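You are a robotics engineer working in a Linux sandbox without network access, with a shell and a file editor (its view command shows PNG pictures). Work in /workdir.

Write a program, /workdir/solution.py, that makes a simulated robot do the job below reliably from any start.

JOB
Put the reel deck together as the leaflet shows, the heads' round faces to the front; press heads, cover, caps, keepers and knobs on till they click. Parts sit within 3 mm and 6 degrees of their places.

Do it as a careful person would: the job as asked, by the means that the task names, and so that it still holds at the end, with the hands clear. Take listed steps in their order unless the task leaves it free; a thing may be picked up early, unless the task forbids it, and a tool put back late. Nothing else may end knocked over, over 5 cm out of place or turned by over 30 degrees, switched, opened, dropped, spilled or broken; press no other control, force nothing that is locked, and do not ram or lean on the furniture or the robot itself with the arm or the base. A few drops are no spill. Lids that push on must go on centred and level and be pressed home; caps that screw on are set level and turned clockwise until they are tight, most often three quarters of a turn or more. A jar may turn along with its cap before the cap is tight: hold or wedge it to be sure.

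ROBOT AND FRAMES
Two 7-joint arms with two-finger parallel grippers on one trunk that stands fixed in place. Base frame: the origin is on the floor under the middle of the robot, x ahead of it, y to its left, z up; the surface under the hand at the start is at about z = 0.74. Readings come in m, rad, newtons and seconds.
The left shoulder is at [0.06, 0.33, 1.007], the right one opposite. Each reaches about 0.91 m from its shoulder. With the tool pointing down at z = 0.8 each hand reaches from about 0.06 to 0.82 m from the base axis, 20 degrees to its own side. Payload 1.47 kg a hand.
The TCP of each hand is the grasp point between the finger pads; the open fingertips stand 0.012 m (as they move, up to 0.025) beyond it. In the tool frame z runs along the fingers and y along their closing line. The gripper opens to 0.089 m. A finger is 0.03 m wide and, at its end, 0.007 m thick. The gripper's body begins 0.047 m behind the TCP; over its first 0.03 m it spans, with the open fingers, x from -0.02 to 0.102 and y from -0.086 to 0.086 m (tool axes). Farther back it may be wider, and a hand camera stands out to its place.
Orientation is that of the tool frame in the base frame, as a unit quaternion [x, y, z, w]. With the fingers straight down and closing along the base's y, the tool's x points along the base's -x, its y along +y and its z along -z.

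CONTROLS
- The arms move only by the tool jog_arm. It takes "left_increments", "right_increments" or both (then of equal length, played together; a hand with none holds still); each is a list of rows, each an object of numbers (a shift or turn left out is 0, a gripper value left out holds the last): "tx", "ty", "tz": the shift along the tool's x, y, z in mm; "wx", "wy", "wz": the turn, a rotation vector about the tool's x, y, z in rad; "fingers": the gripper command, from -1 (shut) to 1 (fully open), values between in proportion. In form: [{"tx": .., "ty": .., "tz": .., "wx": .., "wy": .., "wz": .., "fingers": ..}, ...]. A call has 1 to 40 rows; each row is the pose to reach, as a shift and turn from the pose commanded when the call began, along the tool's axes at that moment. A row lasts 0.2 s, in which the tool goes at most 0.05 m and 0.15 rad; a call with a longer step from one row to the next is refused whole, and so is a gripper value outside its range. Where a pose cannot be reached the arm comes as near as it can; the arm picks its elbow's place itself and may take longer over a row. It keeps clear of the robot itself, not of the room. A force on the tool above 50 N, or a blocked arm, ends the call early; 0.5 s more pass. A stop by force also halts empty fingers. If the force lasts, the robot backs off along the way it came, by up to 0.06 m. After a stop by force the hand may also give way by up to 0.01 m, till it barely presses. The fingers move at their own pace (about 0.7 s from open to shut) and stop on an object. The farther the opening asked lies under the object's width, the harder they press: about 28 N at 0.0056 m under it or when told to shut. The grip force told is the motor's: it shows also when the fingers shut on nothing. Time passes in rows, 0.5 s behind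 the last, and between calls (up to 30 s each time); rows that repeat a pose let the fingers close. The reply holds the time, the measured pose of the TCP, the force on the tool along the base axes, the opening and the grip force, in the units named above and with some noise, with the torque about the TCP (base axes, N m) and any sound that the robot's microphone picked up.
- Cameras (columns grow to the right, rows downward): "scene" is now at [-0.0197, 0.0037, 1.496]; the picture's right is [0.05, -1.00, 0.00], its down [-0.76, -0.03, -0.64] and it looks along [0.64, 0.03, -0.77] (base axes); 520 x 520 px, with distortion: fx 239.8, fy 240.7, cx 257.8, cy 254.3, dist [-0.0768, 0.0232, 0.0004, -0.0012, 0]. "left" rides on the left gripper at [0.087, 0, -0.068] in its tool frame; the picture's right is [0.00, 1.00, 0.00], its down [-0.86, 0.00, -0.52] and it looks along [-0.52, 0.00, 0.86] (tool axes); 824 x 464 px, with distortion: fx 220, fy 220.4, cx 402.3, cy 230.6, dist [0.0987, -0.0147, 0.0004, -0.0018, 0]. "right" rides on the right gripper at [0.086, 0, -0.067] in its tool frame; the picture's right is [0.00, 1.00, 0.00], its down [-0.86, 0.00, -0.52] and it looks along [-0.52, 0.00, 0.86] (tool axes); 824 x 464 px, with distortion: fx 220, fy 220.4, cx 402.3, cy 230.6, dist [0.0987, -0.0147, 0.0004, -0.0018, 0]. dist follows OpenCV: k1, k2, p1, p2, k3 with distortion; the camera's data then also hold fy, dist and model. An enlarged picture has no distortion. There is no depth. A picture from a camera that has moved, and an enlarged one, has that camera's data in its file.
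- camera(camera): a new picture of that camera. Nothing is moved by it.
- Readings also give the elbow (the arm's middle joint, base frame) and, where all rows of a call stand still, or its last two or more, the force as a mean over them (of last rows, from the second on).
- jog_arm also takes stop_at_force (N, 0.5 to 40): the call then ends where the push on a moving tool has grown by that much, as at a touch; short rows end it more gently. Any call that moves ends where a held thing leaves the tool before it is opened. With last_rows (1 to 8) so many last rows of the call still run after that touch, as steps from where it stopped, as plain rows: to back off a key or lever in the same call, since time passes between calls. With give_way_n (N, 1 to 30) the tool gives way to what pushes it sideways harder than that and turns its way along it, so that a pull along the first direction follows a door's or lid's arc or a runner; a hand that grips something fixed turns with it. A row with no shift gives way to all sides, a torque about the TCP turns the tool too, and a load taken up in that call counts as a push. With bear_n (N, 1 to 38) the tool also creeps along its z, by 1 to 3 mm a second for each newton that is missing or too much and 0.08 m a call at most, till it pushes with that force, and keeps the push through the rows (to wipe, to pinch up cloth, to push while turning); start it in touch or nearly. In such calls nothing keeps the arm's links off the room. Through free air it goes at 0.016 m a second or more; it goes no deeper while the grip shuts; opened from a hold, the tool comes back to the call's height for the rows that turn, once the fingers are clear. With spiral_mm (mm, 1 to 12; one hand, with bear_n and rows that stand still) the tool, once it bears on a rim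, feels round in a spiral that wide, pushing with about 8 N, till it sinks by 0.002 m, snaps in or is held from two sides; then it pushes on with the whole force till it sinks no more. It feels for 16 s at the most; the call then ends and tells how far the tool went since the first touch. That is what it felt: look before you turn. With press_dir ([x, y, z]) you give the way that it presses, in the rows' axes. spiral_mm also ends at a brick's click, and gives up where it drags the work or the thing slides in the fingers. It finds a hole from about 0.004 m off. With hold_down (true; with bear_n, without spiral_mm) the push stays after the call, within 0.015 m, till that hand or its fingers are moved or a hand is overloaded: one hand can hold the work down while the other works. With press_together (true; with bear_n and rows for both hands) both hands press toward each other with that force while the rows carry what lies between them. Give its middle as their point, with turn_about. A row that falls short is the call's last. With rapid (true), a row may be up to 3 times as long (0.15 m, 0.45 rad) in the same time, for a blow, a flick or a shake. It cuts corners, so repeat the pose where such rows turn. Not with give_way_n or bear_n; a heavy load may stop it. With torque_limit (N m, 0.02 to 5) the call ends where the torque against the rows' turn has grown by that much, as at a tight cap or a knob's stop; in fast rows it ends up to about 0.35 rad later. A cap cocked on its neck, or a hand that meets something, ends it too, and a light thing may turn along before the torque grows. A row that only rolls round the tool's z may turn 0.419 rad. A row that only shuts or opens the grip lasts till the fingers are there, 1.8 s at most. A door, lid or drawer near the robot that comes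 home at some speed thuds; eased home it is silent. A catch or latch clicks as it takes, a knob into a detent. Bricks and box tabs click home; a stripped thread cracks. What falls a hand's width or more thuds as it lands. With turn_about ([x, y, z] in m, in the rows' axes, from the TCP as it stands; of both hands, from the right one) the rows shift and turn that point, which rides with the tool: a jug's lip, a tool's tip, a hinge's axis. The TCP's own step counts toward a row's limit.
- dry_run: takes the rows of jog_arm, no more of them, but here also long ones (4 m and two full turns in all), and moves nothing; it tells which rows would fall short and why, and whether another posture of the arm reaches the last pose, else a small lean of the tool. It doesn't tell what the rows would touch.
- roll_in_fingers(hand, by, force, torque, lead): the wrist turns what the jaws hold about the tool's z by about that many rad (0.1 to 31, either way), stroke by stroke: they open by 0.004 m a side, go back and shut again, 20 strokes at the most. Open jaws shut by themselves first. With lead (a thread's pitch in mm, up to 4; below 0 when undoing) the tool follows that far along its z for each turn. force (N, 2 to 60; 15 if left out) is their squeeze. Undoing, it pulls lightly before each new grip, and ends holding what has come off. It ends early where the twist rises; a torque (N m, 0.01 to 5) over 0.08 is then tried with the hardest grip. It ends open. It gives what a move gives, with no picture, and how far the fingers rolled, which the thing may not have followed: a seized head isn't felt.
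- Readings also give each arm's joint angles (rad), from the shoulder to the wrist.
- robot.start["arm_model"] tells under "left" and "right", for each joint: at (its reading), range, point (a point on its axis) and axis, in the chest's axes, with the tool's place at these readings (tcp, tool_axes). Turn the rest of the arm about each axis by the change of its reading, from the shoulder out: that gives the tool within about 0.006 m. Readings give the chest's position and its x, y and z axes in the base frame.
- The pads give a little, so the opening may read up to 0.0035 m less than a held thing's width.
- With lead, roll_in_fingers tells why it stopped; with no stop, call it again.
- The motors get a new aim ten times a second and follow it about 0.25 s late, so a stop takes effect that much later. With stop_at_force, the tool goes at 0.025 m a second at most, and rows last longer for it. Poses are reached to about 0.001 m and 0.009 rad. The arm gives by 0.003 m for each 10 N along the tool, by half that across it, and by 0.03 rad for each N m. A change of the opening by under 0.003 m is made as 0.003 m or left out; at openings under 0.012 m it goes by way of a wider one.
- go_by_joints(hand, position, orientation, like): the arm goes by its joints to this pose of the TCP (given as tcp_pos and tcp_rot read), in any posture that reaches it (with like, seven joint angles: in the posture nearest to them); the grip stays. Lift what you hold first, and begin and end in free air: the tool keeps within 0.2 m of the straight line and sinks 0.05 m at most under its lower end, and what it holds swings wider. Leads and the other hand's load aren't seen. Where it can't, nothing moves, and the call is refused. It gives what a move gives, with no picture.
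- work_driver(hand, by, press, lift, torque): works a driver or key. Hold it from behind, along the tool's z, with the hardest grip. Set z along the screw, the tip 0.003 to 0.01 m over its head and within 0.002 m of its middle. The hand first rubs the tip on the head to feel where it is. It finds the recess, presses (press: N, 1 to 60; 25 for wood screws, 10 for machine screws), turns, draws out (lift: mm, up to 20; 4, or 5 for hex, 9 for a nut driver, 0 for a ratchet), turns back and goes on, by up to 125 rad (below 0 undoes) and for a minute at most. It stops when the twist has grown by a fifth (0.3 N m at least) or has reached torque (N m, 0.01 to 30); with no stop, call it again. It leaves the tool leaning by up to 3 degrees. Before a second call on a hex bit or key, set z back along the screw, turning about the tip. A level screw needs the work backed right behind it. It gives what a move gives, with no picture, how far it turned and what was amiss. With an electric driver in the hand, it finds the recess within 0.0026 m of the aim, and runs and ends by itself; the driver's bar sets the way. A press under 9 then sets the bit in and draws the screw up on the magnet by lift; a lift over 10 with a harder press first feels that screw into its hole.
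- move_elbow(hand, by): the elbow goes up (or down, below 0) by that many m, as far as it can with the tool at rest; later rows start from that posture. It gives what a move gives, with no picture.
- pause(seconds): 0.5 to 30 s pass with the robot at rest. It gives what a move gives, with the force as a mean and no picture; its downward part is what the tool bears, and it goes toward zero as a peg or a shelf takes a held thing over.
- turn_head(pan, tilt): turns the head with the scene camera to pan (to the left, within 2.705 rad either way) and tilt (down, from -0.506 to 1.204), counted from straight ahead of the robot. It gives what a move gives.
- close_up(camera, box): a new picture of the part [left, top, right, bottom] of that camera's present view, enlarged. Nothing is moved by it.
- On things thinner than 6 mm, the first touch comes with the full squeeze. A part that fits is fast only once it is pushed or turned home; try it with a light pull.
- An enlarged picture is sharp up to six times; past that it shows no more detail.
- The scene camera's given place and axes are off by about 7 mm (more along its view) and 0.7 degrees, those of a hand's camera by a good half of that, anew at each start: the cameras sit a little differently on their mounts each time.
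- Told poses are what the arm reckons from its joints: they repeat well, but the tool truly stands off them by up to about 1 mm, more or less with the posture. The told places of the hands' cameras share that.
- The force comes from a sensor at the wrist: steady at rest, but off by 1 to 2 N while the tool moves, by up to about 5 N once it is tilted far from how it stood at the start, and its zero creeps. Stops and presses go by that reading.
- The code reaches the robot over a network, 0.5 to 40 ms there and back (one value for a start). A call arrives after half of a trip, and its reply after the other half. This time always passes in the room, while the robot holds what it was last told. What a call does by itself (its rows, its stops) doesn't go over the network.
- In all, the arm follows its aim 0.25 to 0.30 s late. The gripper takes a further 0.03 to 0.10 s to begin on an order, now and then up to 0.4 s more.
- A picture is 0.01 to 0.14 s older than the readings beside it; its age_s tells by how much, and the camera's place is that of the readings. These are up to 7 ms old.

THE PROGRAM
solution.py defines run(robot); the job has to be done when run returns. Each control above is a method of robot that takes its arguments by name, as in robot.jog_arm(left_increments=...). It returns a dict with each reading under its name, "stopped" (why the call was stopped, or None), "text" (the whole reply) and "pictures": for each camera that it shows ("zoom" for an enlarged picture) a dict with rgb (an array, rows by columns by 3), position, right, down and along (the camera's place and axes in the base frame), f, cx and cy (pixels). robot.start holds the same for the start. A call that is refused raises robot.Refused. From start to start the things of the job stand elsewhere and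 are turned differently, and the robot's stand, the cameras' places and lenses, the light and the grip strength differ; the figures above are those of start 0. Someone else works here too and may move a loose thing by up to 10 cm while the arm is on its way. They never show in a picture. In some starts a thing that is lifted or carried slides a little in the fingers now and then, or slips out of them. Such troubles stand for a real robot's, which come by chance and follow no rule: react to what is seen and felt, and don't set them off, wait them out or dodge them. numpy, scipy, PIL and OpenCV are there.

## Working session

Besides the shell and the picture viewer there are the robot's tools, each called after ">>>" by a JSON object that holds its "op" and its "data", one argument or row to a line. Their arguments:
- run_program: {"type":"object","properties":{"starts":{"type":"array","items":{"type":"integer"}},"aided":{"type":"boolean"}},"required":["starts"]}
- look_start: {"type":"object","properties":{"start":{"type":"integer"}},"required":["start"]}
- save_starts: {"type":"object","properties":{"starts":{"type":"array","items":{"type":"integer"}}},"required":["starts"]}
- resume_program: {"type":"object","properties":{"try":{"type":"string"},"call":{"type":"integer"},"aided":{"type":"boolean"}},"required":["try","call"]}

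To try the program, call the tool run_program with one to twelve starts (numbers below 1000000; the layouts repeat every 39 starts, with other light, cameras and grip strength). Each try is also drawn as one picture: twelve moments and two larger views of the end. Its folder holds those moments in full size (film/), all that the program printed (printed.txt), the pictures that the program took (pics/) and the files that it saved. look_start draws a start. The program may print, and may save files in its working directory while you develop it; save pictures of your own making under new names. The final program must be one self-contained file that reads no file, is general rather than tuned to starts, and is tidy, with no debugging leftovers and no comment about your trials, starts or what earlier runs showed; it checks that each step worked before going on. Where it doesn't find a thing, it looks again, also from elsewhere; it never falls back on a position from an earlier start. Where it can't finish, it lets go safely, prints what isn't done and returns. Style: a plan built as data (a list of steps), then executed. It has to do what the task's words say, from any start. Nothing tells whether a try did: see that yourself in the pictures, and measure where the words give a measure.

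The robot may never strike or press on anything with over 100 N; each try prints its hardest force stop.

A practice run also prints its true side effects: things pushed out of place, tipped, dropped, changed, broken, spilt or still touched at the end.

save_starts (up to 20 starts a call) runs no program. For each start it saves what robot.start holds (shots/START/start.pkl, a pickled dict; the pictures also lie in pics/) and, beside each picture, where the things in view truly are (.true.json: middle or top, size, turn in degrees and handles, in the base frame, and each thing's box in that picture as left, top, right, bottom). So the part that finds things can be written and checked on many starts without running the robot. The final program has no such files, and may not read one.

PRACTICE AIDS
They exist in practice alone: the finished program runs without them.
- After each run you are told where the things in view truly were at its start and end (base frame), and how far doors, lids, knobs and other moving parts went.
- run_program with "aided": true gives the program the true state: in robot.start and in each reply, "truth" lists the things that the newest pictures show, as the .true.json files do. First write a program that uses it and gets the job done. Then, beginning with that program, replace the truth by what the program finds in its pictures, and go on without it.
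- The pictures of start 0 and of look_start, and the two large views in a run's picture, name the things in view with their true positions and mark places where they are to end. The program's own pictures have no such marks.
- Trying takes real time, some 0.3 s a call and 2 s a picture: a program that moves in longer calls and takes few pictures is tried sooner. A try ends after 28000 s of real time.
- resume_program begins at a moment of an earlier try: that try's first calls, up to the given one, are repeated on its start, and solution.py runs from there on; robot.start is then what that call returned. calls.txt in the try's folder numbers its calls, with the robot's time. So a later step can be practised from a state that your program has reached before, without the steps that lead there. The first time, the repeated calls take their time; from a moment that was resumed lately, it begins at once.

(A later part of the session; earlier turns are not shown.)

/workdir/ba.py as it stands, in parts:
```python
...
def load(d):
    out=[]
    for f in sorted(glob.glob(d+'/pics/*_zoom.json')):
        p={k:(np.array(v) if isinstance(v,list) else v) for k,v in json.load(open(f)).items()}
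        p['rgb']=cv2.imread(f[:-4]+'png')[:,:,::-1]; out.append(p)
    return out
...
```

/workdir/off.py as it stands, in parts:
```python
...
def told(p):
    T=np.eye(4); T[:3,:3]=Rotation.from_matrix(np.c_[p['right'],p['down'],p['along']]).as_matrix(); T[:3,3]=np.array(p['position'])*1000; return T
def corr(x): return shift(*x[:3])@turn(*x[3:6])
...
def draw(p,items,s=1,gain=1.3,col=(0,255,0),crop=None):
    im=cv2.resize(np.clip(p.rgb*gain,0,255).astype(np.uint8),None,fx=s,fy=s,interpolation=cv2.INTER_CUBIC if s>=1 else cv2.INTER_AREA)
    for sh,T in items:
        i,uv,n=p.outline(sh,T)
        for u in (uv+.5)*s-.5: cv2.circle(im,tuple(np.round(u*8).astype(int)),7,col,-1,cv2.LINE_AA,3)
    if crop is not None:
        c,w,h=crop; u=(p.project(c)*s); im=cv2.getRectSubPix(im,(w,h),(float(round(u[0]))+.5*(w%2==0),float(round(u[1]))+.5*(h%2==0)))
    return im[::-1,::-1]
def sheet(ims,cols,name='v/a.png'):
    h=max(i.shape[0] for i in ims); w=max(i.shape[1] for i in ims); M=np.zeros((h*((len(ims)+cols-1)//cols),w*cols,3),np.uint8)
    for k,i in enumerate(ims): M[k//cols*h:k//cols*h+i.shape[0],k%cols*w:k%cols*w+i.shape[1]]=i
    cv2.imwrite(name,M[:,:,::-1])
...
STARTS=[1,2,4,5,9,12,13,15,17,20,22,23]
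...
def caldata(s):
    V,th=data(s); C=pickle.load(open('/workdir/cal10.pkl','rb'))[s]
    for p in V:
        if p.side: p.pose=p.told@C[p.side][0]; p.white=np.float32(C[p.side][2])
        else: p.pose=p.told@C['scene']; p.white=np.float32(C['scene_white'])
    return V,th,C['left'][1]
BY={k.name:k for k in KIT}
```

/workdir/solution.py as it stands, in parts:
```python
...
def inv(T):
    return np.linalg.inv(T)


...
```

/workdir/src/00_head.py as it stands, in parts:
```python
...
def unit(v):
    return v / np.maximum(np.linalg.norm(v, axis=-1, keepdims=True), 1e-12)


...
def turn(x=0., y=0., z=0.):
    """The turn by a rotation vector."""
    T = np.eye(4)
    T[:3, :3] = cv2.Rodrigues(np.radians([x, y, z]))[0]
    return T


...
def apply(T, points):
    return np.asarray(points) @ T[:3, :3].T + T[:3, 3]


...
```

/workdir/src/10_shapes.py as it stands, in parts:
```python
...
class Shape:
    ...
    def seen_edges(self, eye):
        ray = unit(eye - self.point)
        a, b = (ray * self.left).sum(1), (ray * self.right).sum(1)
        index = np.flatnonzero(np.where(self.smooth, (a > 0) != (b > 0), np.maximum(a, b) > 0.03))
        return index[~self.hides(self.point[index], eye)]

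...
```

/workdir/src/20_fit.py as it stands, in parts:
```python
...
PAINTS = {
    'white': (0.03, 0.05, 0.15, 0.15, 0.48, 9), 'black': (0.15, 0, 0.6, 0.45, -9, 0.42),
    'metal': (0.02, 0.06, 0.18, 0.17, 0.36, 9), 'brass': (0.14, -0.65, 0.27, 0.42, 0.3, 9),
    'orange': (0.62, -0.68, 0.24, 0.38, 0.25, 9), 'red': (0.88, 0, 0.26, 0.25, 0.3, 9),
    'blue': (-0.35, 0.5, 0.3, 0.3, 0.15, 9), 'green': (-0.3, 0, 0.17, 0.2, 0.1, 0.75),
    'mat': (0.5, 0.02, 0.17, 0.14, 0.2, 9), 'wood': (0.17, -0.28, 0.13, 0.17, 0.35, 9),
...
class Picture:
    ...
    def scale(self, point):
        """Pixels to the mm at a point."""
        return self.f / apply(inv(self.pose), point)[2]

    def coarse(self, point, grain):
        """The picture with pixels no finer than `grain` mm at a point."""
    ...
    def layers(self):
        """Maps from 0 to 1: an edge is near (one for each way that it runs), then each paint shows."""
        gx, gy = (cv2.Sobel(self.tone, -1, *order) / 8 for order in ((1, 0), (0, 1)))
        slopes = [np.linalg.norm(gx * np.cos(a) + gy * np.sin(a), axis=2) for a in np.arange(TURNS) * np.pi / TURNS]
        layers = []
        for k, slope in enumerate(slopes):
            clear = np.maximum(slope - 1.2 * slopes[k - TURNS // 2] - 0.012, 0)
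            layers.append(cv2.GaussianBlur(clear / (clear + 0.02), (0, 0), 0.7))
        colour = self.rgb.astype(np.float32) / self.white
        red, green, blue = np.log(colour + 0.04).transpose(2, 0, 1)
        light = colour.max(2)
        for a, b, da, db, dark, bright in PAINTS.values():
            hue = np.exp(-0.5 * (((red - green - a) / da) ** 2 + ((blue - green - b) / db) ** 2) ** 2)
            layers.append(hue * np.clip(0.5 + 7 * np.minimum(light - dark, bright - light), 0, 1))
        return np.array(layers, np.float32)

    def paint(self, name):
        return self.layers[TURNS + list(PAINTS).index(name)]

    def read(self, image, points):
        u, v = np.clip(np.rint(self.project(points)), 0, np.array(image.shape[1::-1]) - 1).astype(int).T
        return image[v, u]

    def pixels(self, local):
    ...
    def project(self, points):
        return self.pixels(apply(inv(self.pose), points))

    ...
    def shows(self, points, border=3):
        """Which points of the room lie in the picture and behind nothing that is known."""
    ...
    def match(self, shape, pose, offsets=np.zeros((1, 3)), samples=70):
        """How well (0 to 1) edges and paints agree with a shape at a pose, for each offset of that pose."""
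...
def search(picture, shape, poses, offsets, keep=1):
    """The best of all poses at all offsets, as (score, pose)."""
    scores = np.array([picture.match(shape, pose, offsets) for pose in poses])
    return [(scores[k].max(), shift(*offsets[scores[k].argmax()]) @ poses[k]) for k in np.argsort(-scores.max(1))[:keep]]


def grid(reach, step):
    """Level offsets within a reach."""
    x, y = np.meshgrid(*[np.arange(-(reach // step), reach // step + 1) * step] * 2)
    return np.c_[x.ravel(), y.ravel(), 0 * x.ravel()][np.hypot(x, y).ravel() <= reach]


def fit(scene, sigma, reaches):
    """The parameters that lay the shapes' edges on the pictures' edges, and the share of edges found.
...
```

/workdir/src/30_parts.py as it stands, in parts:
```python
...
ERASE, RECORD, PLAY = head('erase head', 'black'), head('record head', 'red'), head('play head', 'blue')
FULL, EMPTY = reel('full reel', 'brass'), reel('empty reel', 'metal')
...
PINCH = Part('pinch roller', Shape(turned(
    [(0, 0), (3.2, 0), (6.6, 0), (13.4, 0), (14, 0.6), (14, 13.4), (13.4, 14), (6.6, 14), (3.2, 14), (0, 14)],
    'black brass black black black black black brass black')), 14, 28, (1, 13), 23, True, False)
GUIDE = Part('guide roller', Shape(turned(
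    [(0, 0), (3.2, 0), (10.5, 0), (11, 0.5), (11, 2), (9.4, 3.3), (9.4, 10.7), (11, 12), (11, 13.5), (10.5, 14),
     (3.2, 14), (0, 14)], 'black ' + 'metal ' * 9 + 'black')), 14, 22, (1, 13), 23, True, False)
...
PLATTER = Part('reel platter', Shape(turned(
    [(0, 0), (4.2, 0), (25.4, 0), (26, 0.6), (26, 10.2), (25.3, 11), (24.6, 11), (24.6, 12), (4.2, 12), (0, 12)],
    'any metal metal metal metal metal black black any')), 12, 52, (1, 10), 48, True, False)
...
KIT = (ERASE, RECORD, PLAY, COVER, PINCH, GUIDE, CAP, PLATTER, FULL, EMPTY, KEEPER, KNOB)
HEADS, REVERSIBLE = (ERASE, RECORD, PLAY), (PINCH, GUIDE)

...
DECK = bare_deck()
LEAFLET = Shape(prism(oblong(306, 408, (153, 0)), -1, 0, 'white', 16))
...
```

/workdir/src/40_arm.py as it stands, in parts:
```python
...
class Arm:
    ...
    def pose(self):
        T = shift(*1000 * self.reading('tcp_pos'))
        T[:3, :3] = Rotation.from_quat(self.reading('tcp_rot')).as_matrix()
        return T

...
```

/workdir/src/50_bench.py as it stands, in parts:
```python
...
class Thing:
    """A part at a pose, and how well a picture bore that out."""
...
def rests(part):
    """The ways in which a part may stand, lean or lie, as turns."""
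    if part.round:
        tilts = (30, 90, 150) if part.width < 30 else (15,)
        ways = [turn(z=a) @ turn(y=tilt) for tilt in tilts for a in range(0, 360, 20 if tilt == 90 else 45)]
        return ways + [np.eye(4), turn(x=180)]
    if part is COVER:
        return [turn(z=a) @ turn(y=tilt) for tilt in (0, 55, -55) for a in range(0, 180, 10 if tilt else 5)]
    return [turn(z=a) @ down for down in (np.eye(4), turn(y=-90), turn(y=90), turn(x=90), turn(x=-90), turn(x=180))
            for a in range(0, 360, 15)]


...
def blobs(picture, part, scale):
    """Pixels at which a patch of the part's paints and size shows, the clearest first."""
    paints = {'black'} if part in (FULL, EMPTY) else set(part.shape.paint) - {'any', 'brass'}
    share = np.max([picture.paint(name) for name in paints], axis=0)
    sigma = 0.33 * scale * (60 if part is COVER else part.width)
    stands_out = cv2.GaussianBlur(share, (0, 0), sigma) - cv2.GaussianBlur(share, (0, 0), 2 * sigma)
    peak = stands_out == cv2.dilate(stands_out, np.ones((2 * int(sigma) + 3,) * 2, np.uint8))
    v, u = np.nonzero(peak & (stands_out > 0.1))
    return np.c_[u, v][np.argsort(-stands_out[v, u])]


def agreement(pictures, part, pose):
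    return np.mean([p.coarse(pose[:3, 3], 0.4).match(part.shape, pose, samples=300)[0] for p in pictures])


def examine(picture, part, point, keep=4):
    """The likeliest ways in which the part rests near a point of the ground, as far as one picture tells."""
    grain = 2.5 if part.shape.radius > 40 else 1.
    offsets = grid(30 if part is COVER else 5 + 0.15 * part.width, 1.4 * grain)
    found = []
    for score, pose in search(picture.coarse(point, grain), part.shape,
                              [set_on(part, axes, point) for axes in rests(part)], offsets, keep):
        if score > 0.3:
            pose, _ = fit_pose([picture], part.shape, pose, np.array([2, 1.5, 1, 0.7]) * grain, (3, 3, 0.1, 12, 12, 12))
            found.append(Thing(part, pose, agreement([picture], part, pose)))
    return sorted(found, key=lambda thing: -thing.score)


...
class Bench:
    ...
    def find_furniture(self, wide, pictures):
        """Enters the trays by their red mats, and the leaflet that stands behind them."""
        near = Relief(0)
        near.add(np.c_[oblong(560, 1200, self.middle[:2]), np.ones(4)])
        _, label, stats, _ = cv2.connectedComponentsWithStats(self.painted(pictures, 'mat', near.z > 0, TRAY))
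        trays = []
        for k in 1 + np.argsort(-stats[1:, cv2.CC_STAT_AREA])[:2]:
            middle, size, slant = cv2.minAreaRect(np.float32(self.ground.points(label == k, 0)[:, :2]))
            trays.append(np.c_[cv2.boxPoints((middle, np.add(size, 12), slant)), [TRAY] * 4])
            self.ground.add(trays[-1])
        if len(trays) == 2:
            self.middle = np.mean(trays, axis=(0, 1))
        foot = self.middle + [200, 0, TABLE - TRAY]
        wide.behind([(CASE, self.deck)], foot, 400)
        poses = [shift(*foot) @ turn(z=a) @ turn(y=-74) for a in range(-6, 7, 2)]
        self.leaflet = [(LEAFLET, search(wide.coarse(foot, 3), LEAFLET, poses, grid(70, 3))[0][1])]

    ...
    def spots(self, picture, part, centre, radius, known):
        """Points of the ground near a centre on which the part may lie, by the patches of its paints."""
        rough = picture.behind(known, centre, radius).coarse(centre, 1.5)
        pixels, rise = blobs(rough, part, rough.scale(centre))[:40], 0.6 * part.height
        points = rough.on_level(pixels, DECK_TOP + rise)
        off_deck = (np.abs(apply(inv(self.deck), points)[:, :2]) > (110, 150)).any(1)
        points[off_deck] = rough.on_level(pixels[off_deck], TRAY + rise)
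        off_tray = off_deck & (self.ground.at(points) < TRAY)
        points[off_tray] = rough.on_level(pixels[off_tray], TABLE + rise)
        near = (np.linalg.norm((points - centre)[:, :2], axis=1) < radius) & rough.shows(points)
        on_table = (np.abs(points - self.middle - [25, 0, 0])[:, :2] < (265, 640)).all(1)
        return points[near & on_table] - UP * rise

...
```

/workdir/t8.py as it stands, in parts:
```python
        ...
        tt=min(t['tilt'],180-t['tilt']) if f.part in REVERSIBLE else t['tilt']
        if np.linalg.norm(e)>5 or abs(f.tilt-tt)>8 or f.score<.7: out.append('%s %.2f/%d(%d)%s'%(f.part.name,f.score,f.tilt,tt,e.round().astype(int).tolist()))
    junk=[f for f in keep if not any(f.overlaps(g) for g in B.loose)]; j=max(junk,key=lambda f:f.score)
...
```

View /workdir/v/a.png

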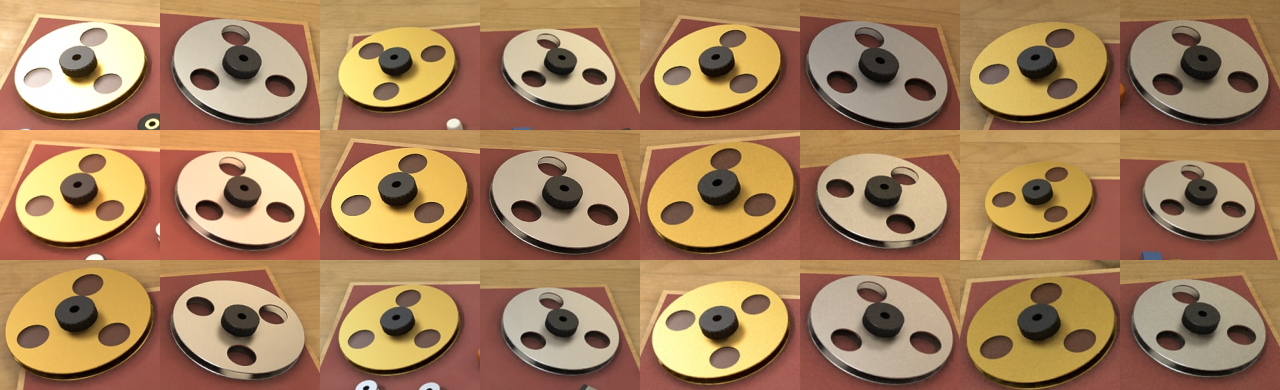

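```bash
cd /workdir; export OMP_NUM_THREADS=1 OPENBLAS_NUM_THREADS=1; python - <<'E'
import re
f='src/20_fit.py'; s=open(f).read()
s=s.replace("""        light = colour.max(2)
        for a, b, da, db, dark, bright in PAINTS.values():
            hue = np.exp(-0.5 * (((red - green - a) / da) ** 2 + ((blue - green - b) / db) ** 2) ** 2)
            layers.append(hue * np.clip(0.5 + 7 * np.minimum(light - dark, bright - light), 0, 1))
""","""        light, glare = colour.max(2), self.rgb[..., 1] > 249
        for name, (a, b, da, db, dark, bright) in PAINTS.items():
            hue = np.exp(-0.5 * (((red - green - a) / da) ** 2 + ((blue - green - b) / db) ** 2) ** 2)
            layers.append(hue * np.clip(0.5 + 7 * np.minimum(light - dark, bright - light), 0, 1))
            layers[-1][glare] = 0.85 * (name in ('white', 'metal', 'brass'))
""")
s=s.replace("clear / (clear + 0.02)","clear / (clear + 0.03)")
s=s.replace("'black': (0.15, 0, 0.6, 0.45, -9, 0.42)","'black': (0.08, 0, 0.4, 0.35, -9, 0.44)")
open(f,'w').write(s)
f='src/50_bench.py'; s=open(f).read()
s=s.replace("""    if part.round:
        tilts = (30, 90, 150) if part.width < 30 else (15,)
        ways = [turn(z=a) @ turn(y=tilt) for tilt in tilts for a in range(0, 360, 20 if tilt == 90 else 45)]
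        return ways + [np.eye(4), turn(x=180)]
""","""    if part.round:
        tilts = (0, 12) if part in REELS else (0, 15, 180) if part is PLATTER else (0, 30, 90, 150, 180)
        return [turn(z=a) @ turn(y=tilt) for tilt in tilts for a in range(0, 360, {0: 360, 90: 20}.get(tilt % 180, 45))]
""")
s=s.replace("""    paints = {'black'} if part in (FULL, EMPTY) else set(part.shape.paint) - {'any', 'brass'}
    share = np.max([picture.paint(name) for name in paints], axis=0)
    sigma""","""    share = picture.paints({'black'} if part in REELS else set(part.shape.paint) - {'any', 'brass'})
    sigma""")
s=s.replace("""def agreement(pictures, part, pose):
    return np.mean([p.coarse(pose[:3, 3], 0.4).match(part.shape, pose, samples=300)[0] for p in pictures])
""","""def agreement(picture, part, pose):
    \"\"\"How well a picture shows the part at a pose: its edges and paints, in the open, and no more of them around it.\"\"\"
    picture, shape = picture.coarse(pose[:3, 3], 0.4), part.shape
    points = apply(pose, shape.point[shape.seen_edges(apply(inv(pose), picture.pose[:3, 3]))])
    corners = cv2.convexHull(np.float32(picture.project(points)))[:, 0]
    hull = np.concatenate([corners + t * (np.roll(corners, 1, 0) - corners) for t in (0, 0.33, 0.67)])
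    ring = hull + unit(hull - hull.mean(0)) * 3.5 * picture.scale(pose[:3, 3])
    paints, counts = np.unique(shape.paint[shape.paint != 'any'], return_counts=True)
    spill = picture.at(picture.paint(paints[counts.argmax()]), ring).mean()
    return picture.match(shape, pose, samples=300)[0] * (1 - 0.4 * spill) * (0.7 + 0.3 * picture.shows(points).mean())
""")
s=s.replace("""            found.append(Thing(part, pose, agreement([picture], part, pose)))
""","""            thing = Thing(part, pose, agreement(picture, part, pose))
            thing.score *= 1 if thing.tilt < 10 else 0.95
            found.append(thing)
""")
s=s.replace("(np.abs(points - self.middle - [25, 0, 0])[:, :2] < (265, 640)).all(1)","(np.abs(points - self.middle)[:, :2] < (212, 600)).all(1)")
s=s.replace("search(wide.coarse(foot, 3), LEAFLET, poses, grid(70, 3))[0][1]","search(wide.coarse(foot, 3), LEAFLET, poses, grid(70, 3) * [0.15, 1, 0])[0][1]")
open(f,'w').write(s)
f='src/20_fit.py'; s=open(f).read()
s=s.replace("""    def read(self, image, points):
        u, v = np.clip(np.rint(self.project(points)), 0, np.array(image.shape[1::-1]) - 1).astype(int).T
        return image[v, u]
""","""    def paints(self, names):
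        return np.max([self.paint(name) for name in names], axis=0)

    @staticmethod
    def at(image, pixels):
        u, v = np.clip(np.rint(pixels), 0, np.array(image.shape[1::-1]) - 1).astype(int).T
        return image[v, u]

    def read(self, image, points):
        return self.at(image, self.project(points))
""")
open(f,'w').write(s)
f='src/30_parts.py'; s=open(f).read()
s=s.replace("HEADS, REVERSIBLE = (ERASE, RECORD, PLAY), (PINCH, GUIDE)","HEADS, REELS, REVERSIBLE = (ERASE, RECORD, PLAY), (FULL, EMPTY), (PINCH, GUIDE)")
open(f,'w').write(s)
# scene camera calibrated on the wide picture and on the tiles
s=open('off.py').read()
s=s.replace("    return V,th,C['left'][1]","""    D=C['left'][1]; P=[V[0]]+V[3:7]; F=C['scene']
    x,sup=fit(lambda x:[(p,p.told@F@corr(x),DECK,D) for p in P],[5,5,8,1,1,1],[4,3,2,1.5,1,1])
    for p in V[:9]: p.pose=p.told@F@corr(x)
    return V,th,D""")
open('off.py','w').write(s)
s=open('t8.py').read()
s=s.replace("or f.score<.7","or f.score<.6")
open('t8.py','w').write(s)
E
(python t8.py 1 2 4 5 9 12 > v/o1 2>&1 &  python t8.py 13 15 17 20 22 23 > v/o2 2>&1; wait); cat v/o1 v/o2
```

```text
1 17 248 1.3 42.5 0.1s junk guide roller 0.59 [ 206. -181.    3.] leaf [207. -24.] ['head 0.78/1', 'reel platter 0.41/174(0)[-28, -120, 0]', 'reel keeper 0.79/3(0)[3, -2, -9]', 'reco 0.62/1', 'play 0.41/92']
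2 18 257 0.9 48.0 0.1s junk roller cap 0.53 [-52. 136.  54.] leaf [204.   9.] ['head 0.68/4', 'black knob 0.54/179(180)[-2, 0, 1]', 'play 0.62/2', 'reco 0.60/1']
4 18 269 1.0 53.1 0.1s junk guide roller 0.72 [ 205. -129.    3.] leaf [208. -30.] ['head 0.72/0', 'full reel 0.56/0(0)[-1, 0, 1]', 'play 0.67/1', 'reco 0.58/1']
5 18 218 1.0 41.1 0.1s junk pinch roller 0.63 [-20. -22.  58.] leaf [210.  -9.] ['head 0.62/0', 'full reel 0.55/0(0)[-2, 0, 1]', 'reco 0.66/91', 'play 0.67/1']
9 18 213 0.8 43.1 0.1s junk roller cap 0.62 [ -74. -130.   54.] leaf [207.  -9.] ['head 0.56/1', 'full reel 0.51/0(0)[2, -1, 0]', 'reco 0.67/84', 'play 0.64/0']
12 18 242 0.9 50.9 0.1s junk roller cap 0.5 [112. 122.  55.] leaf [209. -33.] ['head 0.61/1', 'full reel 0.56/0(0)[1, 0, 0]', 'reco 0.66/87', 'play 0.70/1']
13 18 208 1.2 36.2 0.0s junk roller cap 0.55 [-63. 140.  53.] leaf [205.   3.] ['head 0.79/4', 'reel platter 0.43/177(0)[-5, -167, 0]', 'play 0.68/1', 'reco 0.62/90']
15 18 198 0.7 35.5 0.1s junk roller cap 0.52 [ 122. -138.   55.] leaf [210. -18.] ['head 0.64/3', 'play 0.67/2', 'reco 0.60/0']
17 18 245 1.1 50.1 0.1s junk roller cap 0.59 [-51. 139.  54.] leaf [210. -15.] ['reel platter 0.89/1(0)[-4, 3, 0]', 'empty reel 0.78/1(0)[-5, 3, 0]', 'head 0.76/4', 'roller cap 0.92/1(0)[5, 3, 0]', 'black knob 0.82/1(0)[4, 3, 0]', 'black knob 0.81/0(0)[5, 4, 0]', 'play 0.69/1', 'reco 0.63/0', 'guide roller 0.55/88(90)[5, 3, 1]']
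20 18 244 1.0 54.5 0.1s junk erase head 0.58 [-144.  192.   14.] leaf [204. -18.] ['head 0.75/2', 'play 0.69/1', 'reco 0.62/1']
22 18 238 1.0 43.3 0.1s junk roller cap 0.51 [ 129. -138.   53.] leaf [209.  -3.] ['head 0.75/2', 'full reel 0.47/0(0)[-1, -1, 1]', 'play 0.68/1', 'reco 0.63/0', 'roller cap 0.55/88(90)[-1, -1, 1]']
23 18 223 0.9 46.6 0.0s junk roller cap 0.56 [-96. 121.  54.] leaf [209.  -9.] ['head 0.72/1', 'play 0.69/2', 'reco 0.57/1']
```

```bash
cd /workdir; export OMP_NUM_THREADS=1 OPENBLAS_NUM_THREADS=1; cat > t11.py <<'E'
exec(open('off.py').read())
ims=[]
for s in STARTS:
    V,th,deck=caldata(s); g,r,mid,leaf,L=pickle.load(open(f'v/bench{s}.pkl','rb'))
    C=np.array([t['centre'] for t in th if t['name'] in BY])*1000-mid
    print(s,C.min(0)[:2],C.max(0)[:2],[(np.array(t['centre'])*1000-mid).round().tolist() for t in th if t['name']=='reel platter'],(deck[:3,3]-mid).round())
    if s in(1,13,4,23):
        p=V[0]; p.hidden_by=[]
        ims.append(draw(p,[(LEAFLET,leaf)]+[(BY[n].shape,T) for n,T,_ in L],1.7,1)[::-1,::-1])
sheet(ims,2)
E
python t11.py
```

```text
1 [-156.13 -365.13] [244.87 456.87] [[245.0, 248.0, -3.0], [125.0, -211.0, 6.0]] [39.  9. 45.]
2 [-123.57 -414.66] [ 94.43 483.34] [[94.0, 228.0, 6.0], [93.0, -206.0, 6.0]] [50. -4. 46.]
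4 [-146.32 -387.49] [214.68 477.51] [[215.0, 275.0, -3.0], [114.0, -228.0, 6.0]] [-5.  8. 45.]
5 [-116.09 -371.04] [186.91 451.96] [[187.0, 286.0, 2.0], [94.0, -202.0, 6.0]] [45. 10. 45.]
9 [-119.69 -397.05] [106.31 466.95] [[106.0, 223.0, 6.0], [92.0, -231.0, 6.0]] [32.  7. 45.]
12 [-141.16 -386.34] [203.84 466.66] [[204.0, 259.0, -3.0], [119.0, -244.0, 6.0]] [ 22. -13.  45.]
13 [-194.5 -369.5] [228.5 457.5] [[228.0, 318.0, -3.0], [75.0, -213.0, 6.0]] [37. -1. 46.]
15 [-101.57 -419.99] [125.43 453.01] [[125.0, 213.0, 6.0], [82.0, -215.0, 6.0]] [44.  3. 45.]
17 [-109.27 -378.46] [124.73 457.54] [[115.0, 210.0, 6.0], [125.0, -232.0, 6.0]] [49. -1. 45.]
20 [-123.13 -458.11] [133.87 479.89] [[134.0, 224.0, 6.0], [120.0, -230.0, 6.0]] [39. -5. 46.]
22 [-121.   -397.67] [113.   471.33] [[93.0, 220.0, 6.0], [113.0, -231.0, 6.0]] [42.  2. 45.]
23 [-123.83 -369.66] [199.17 436.34] [[199.0, 310.0, -3.0], [116.0, -230.0, 6.0]] [34.  3. 45.]
```

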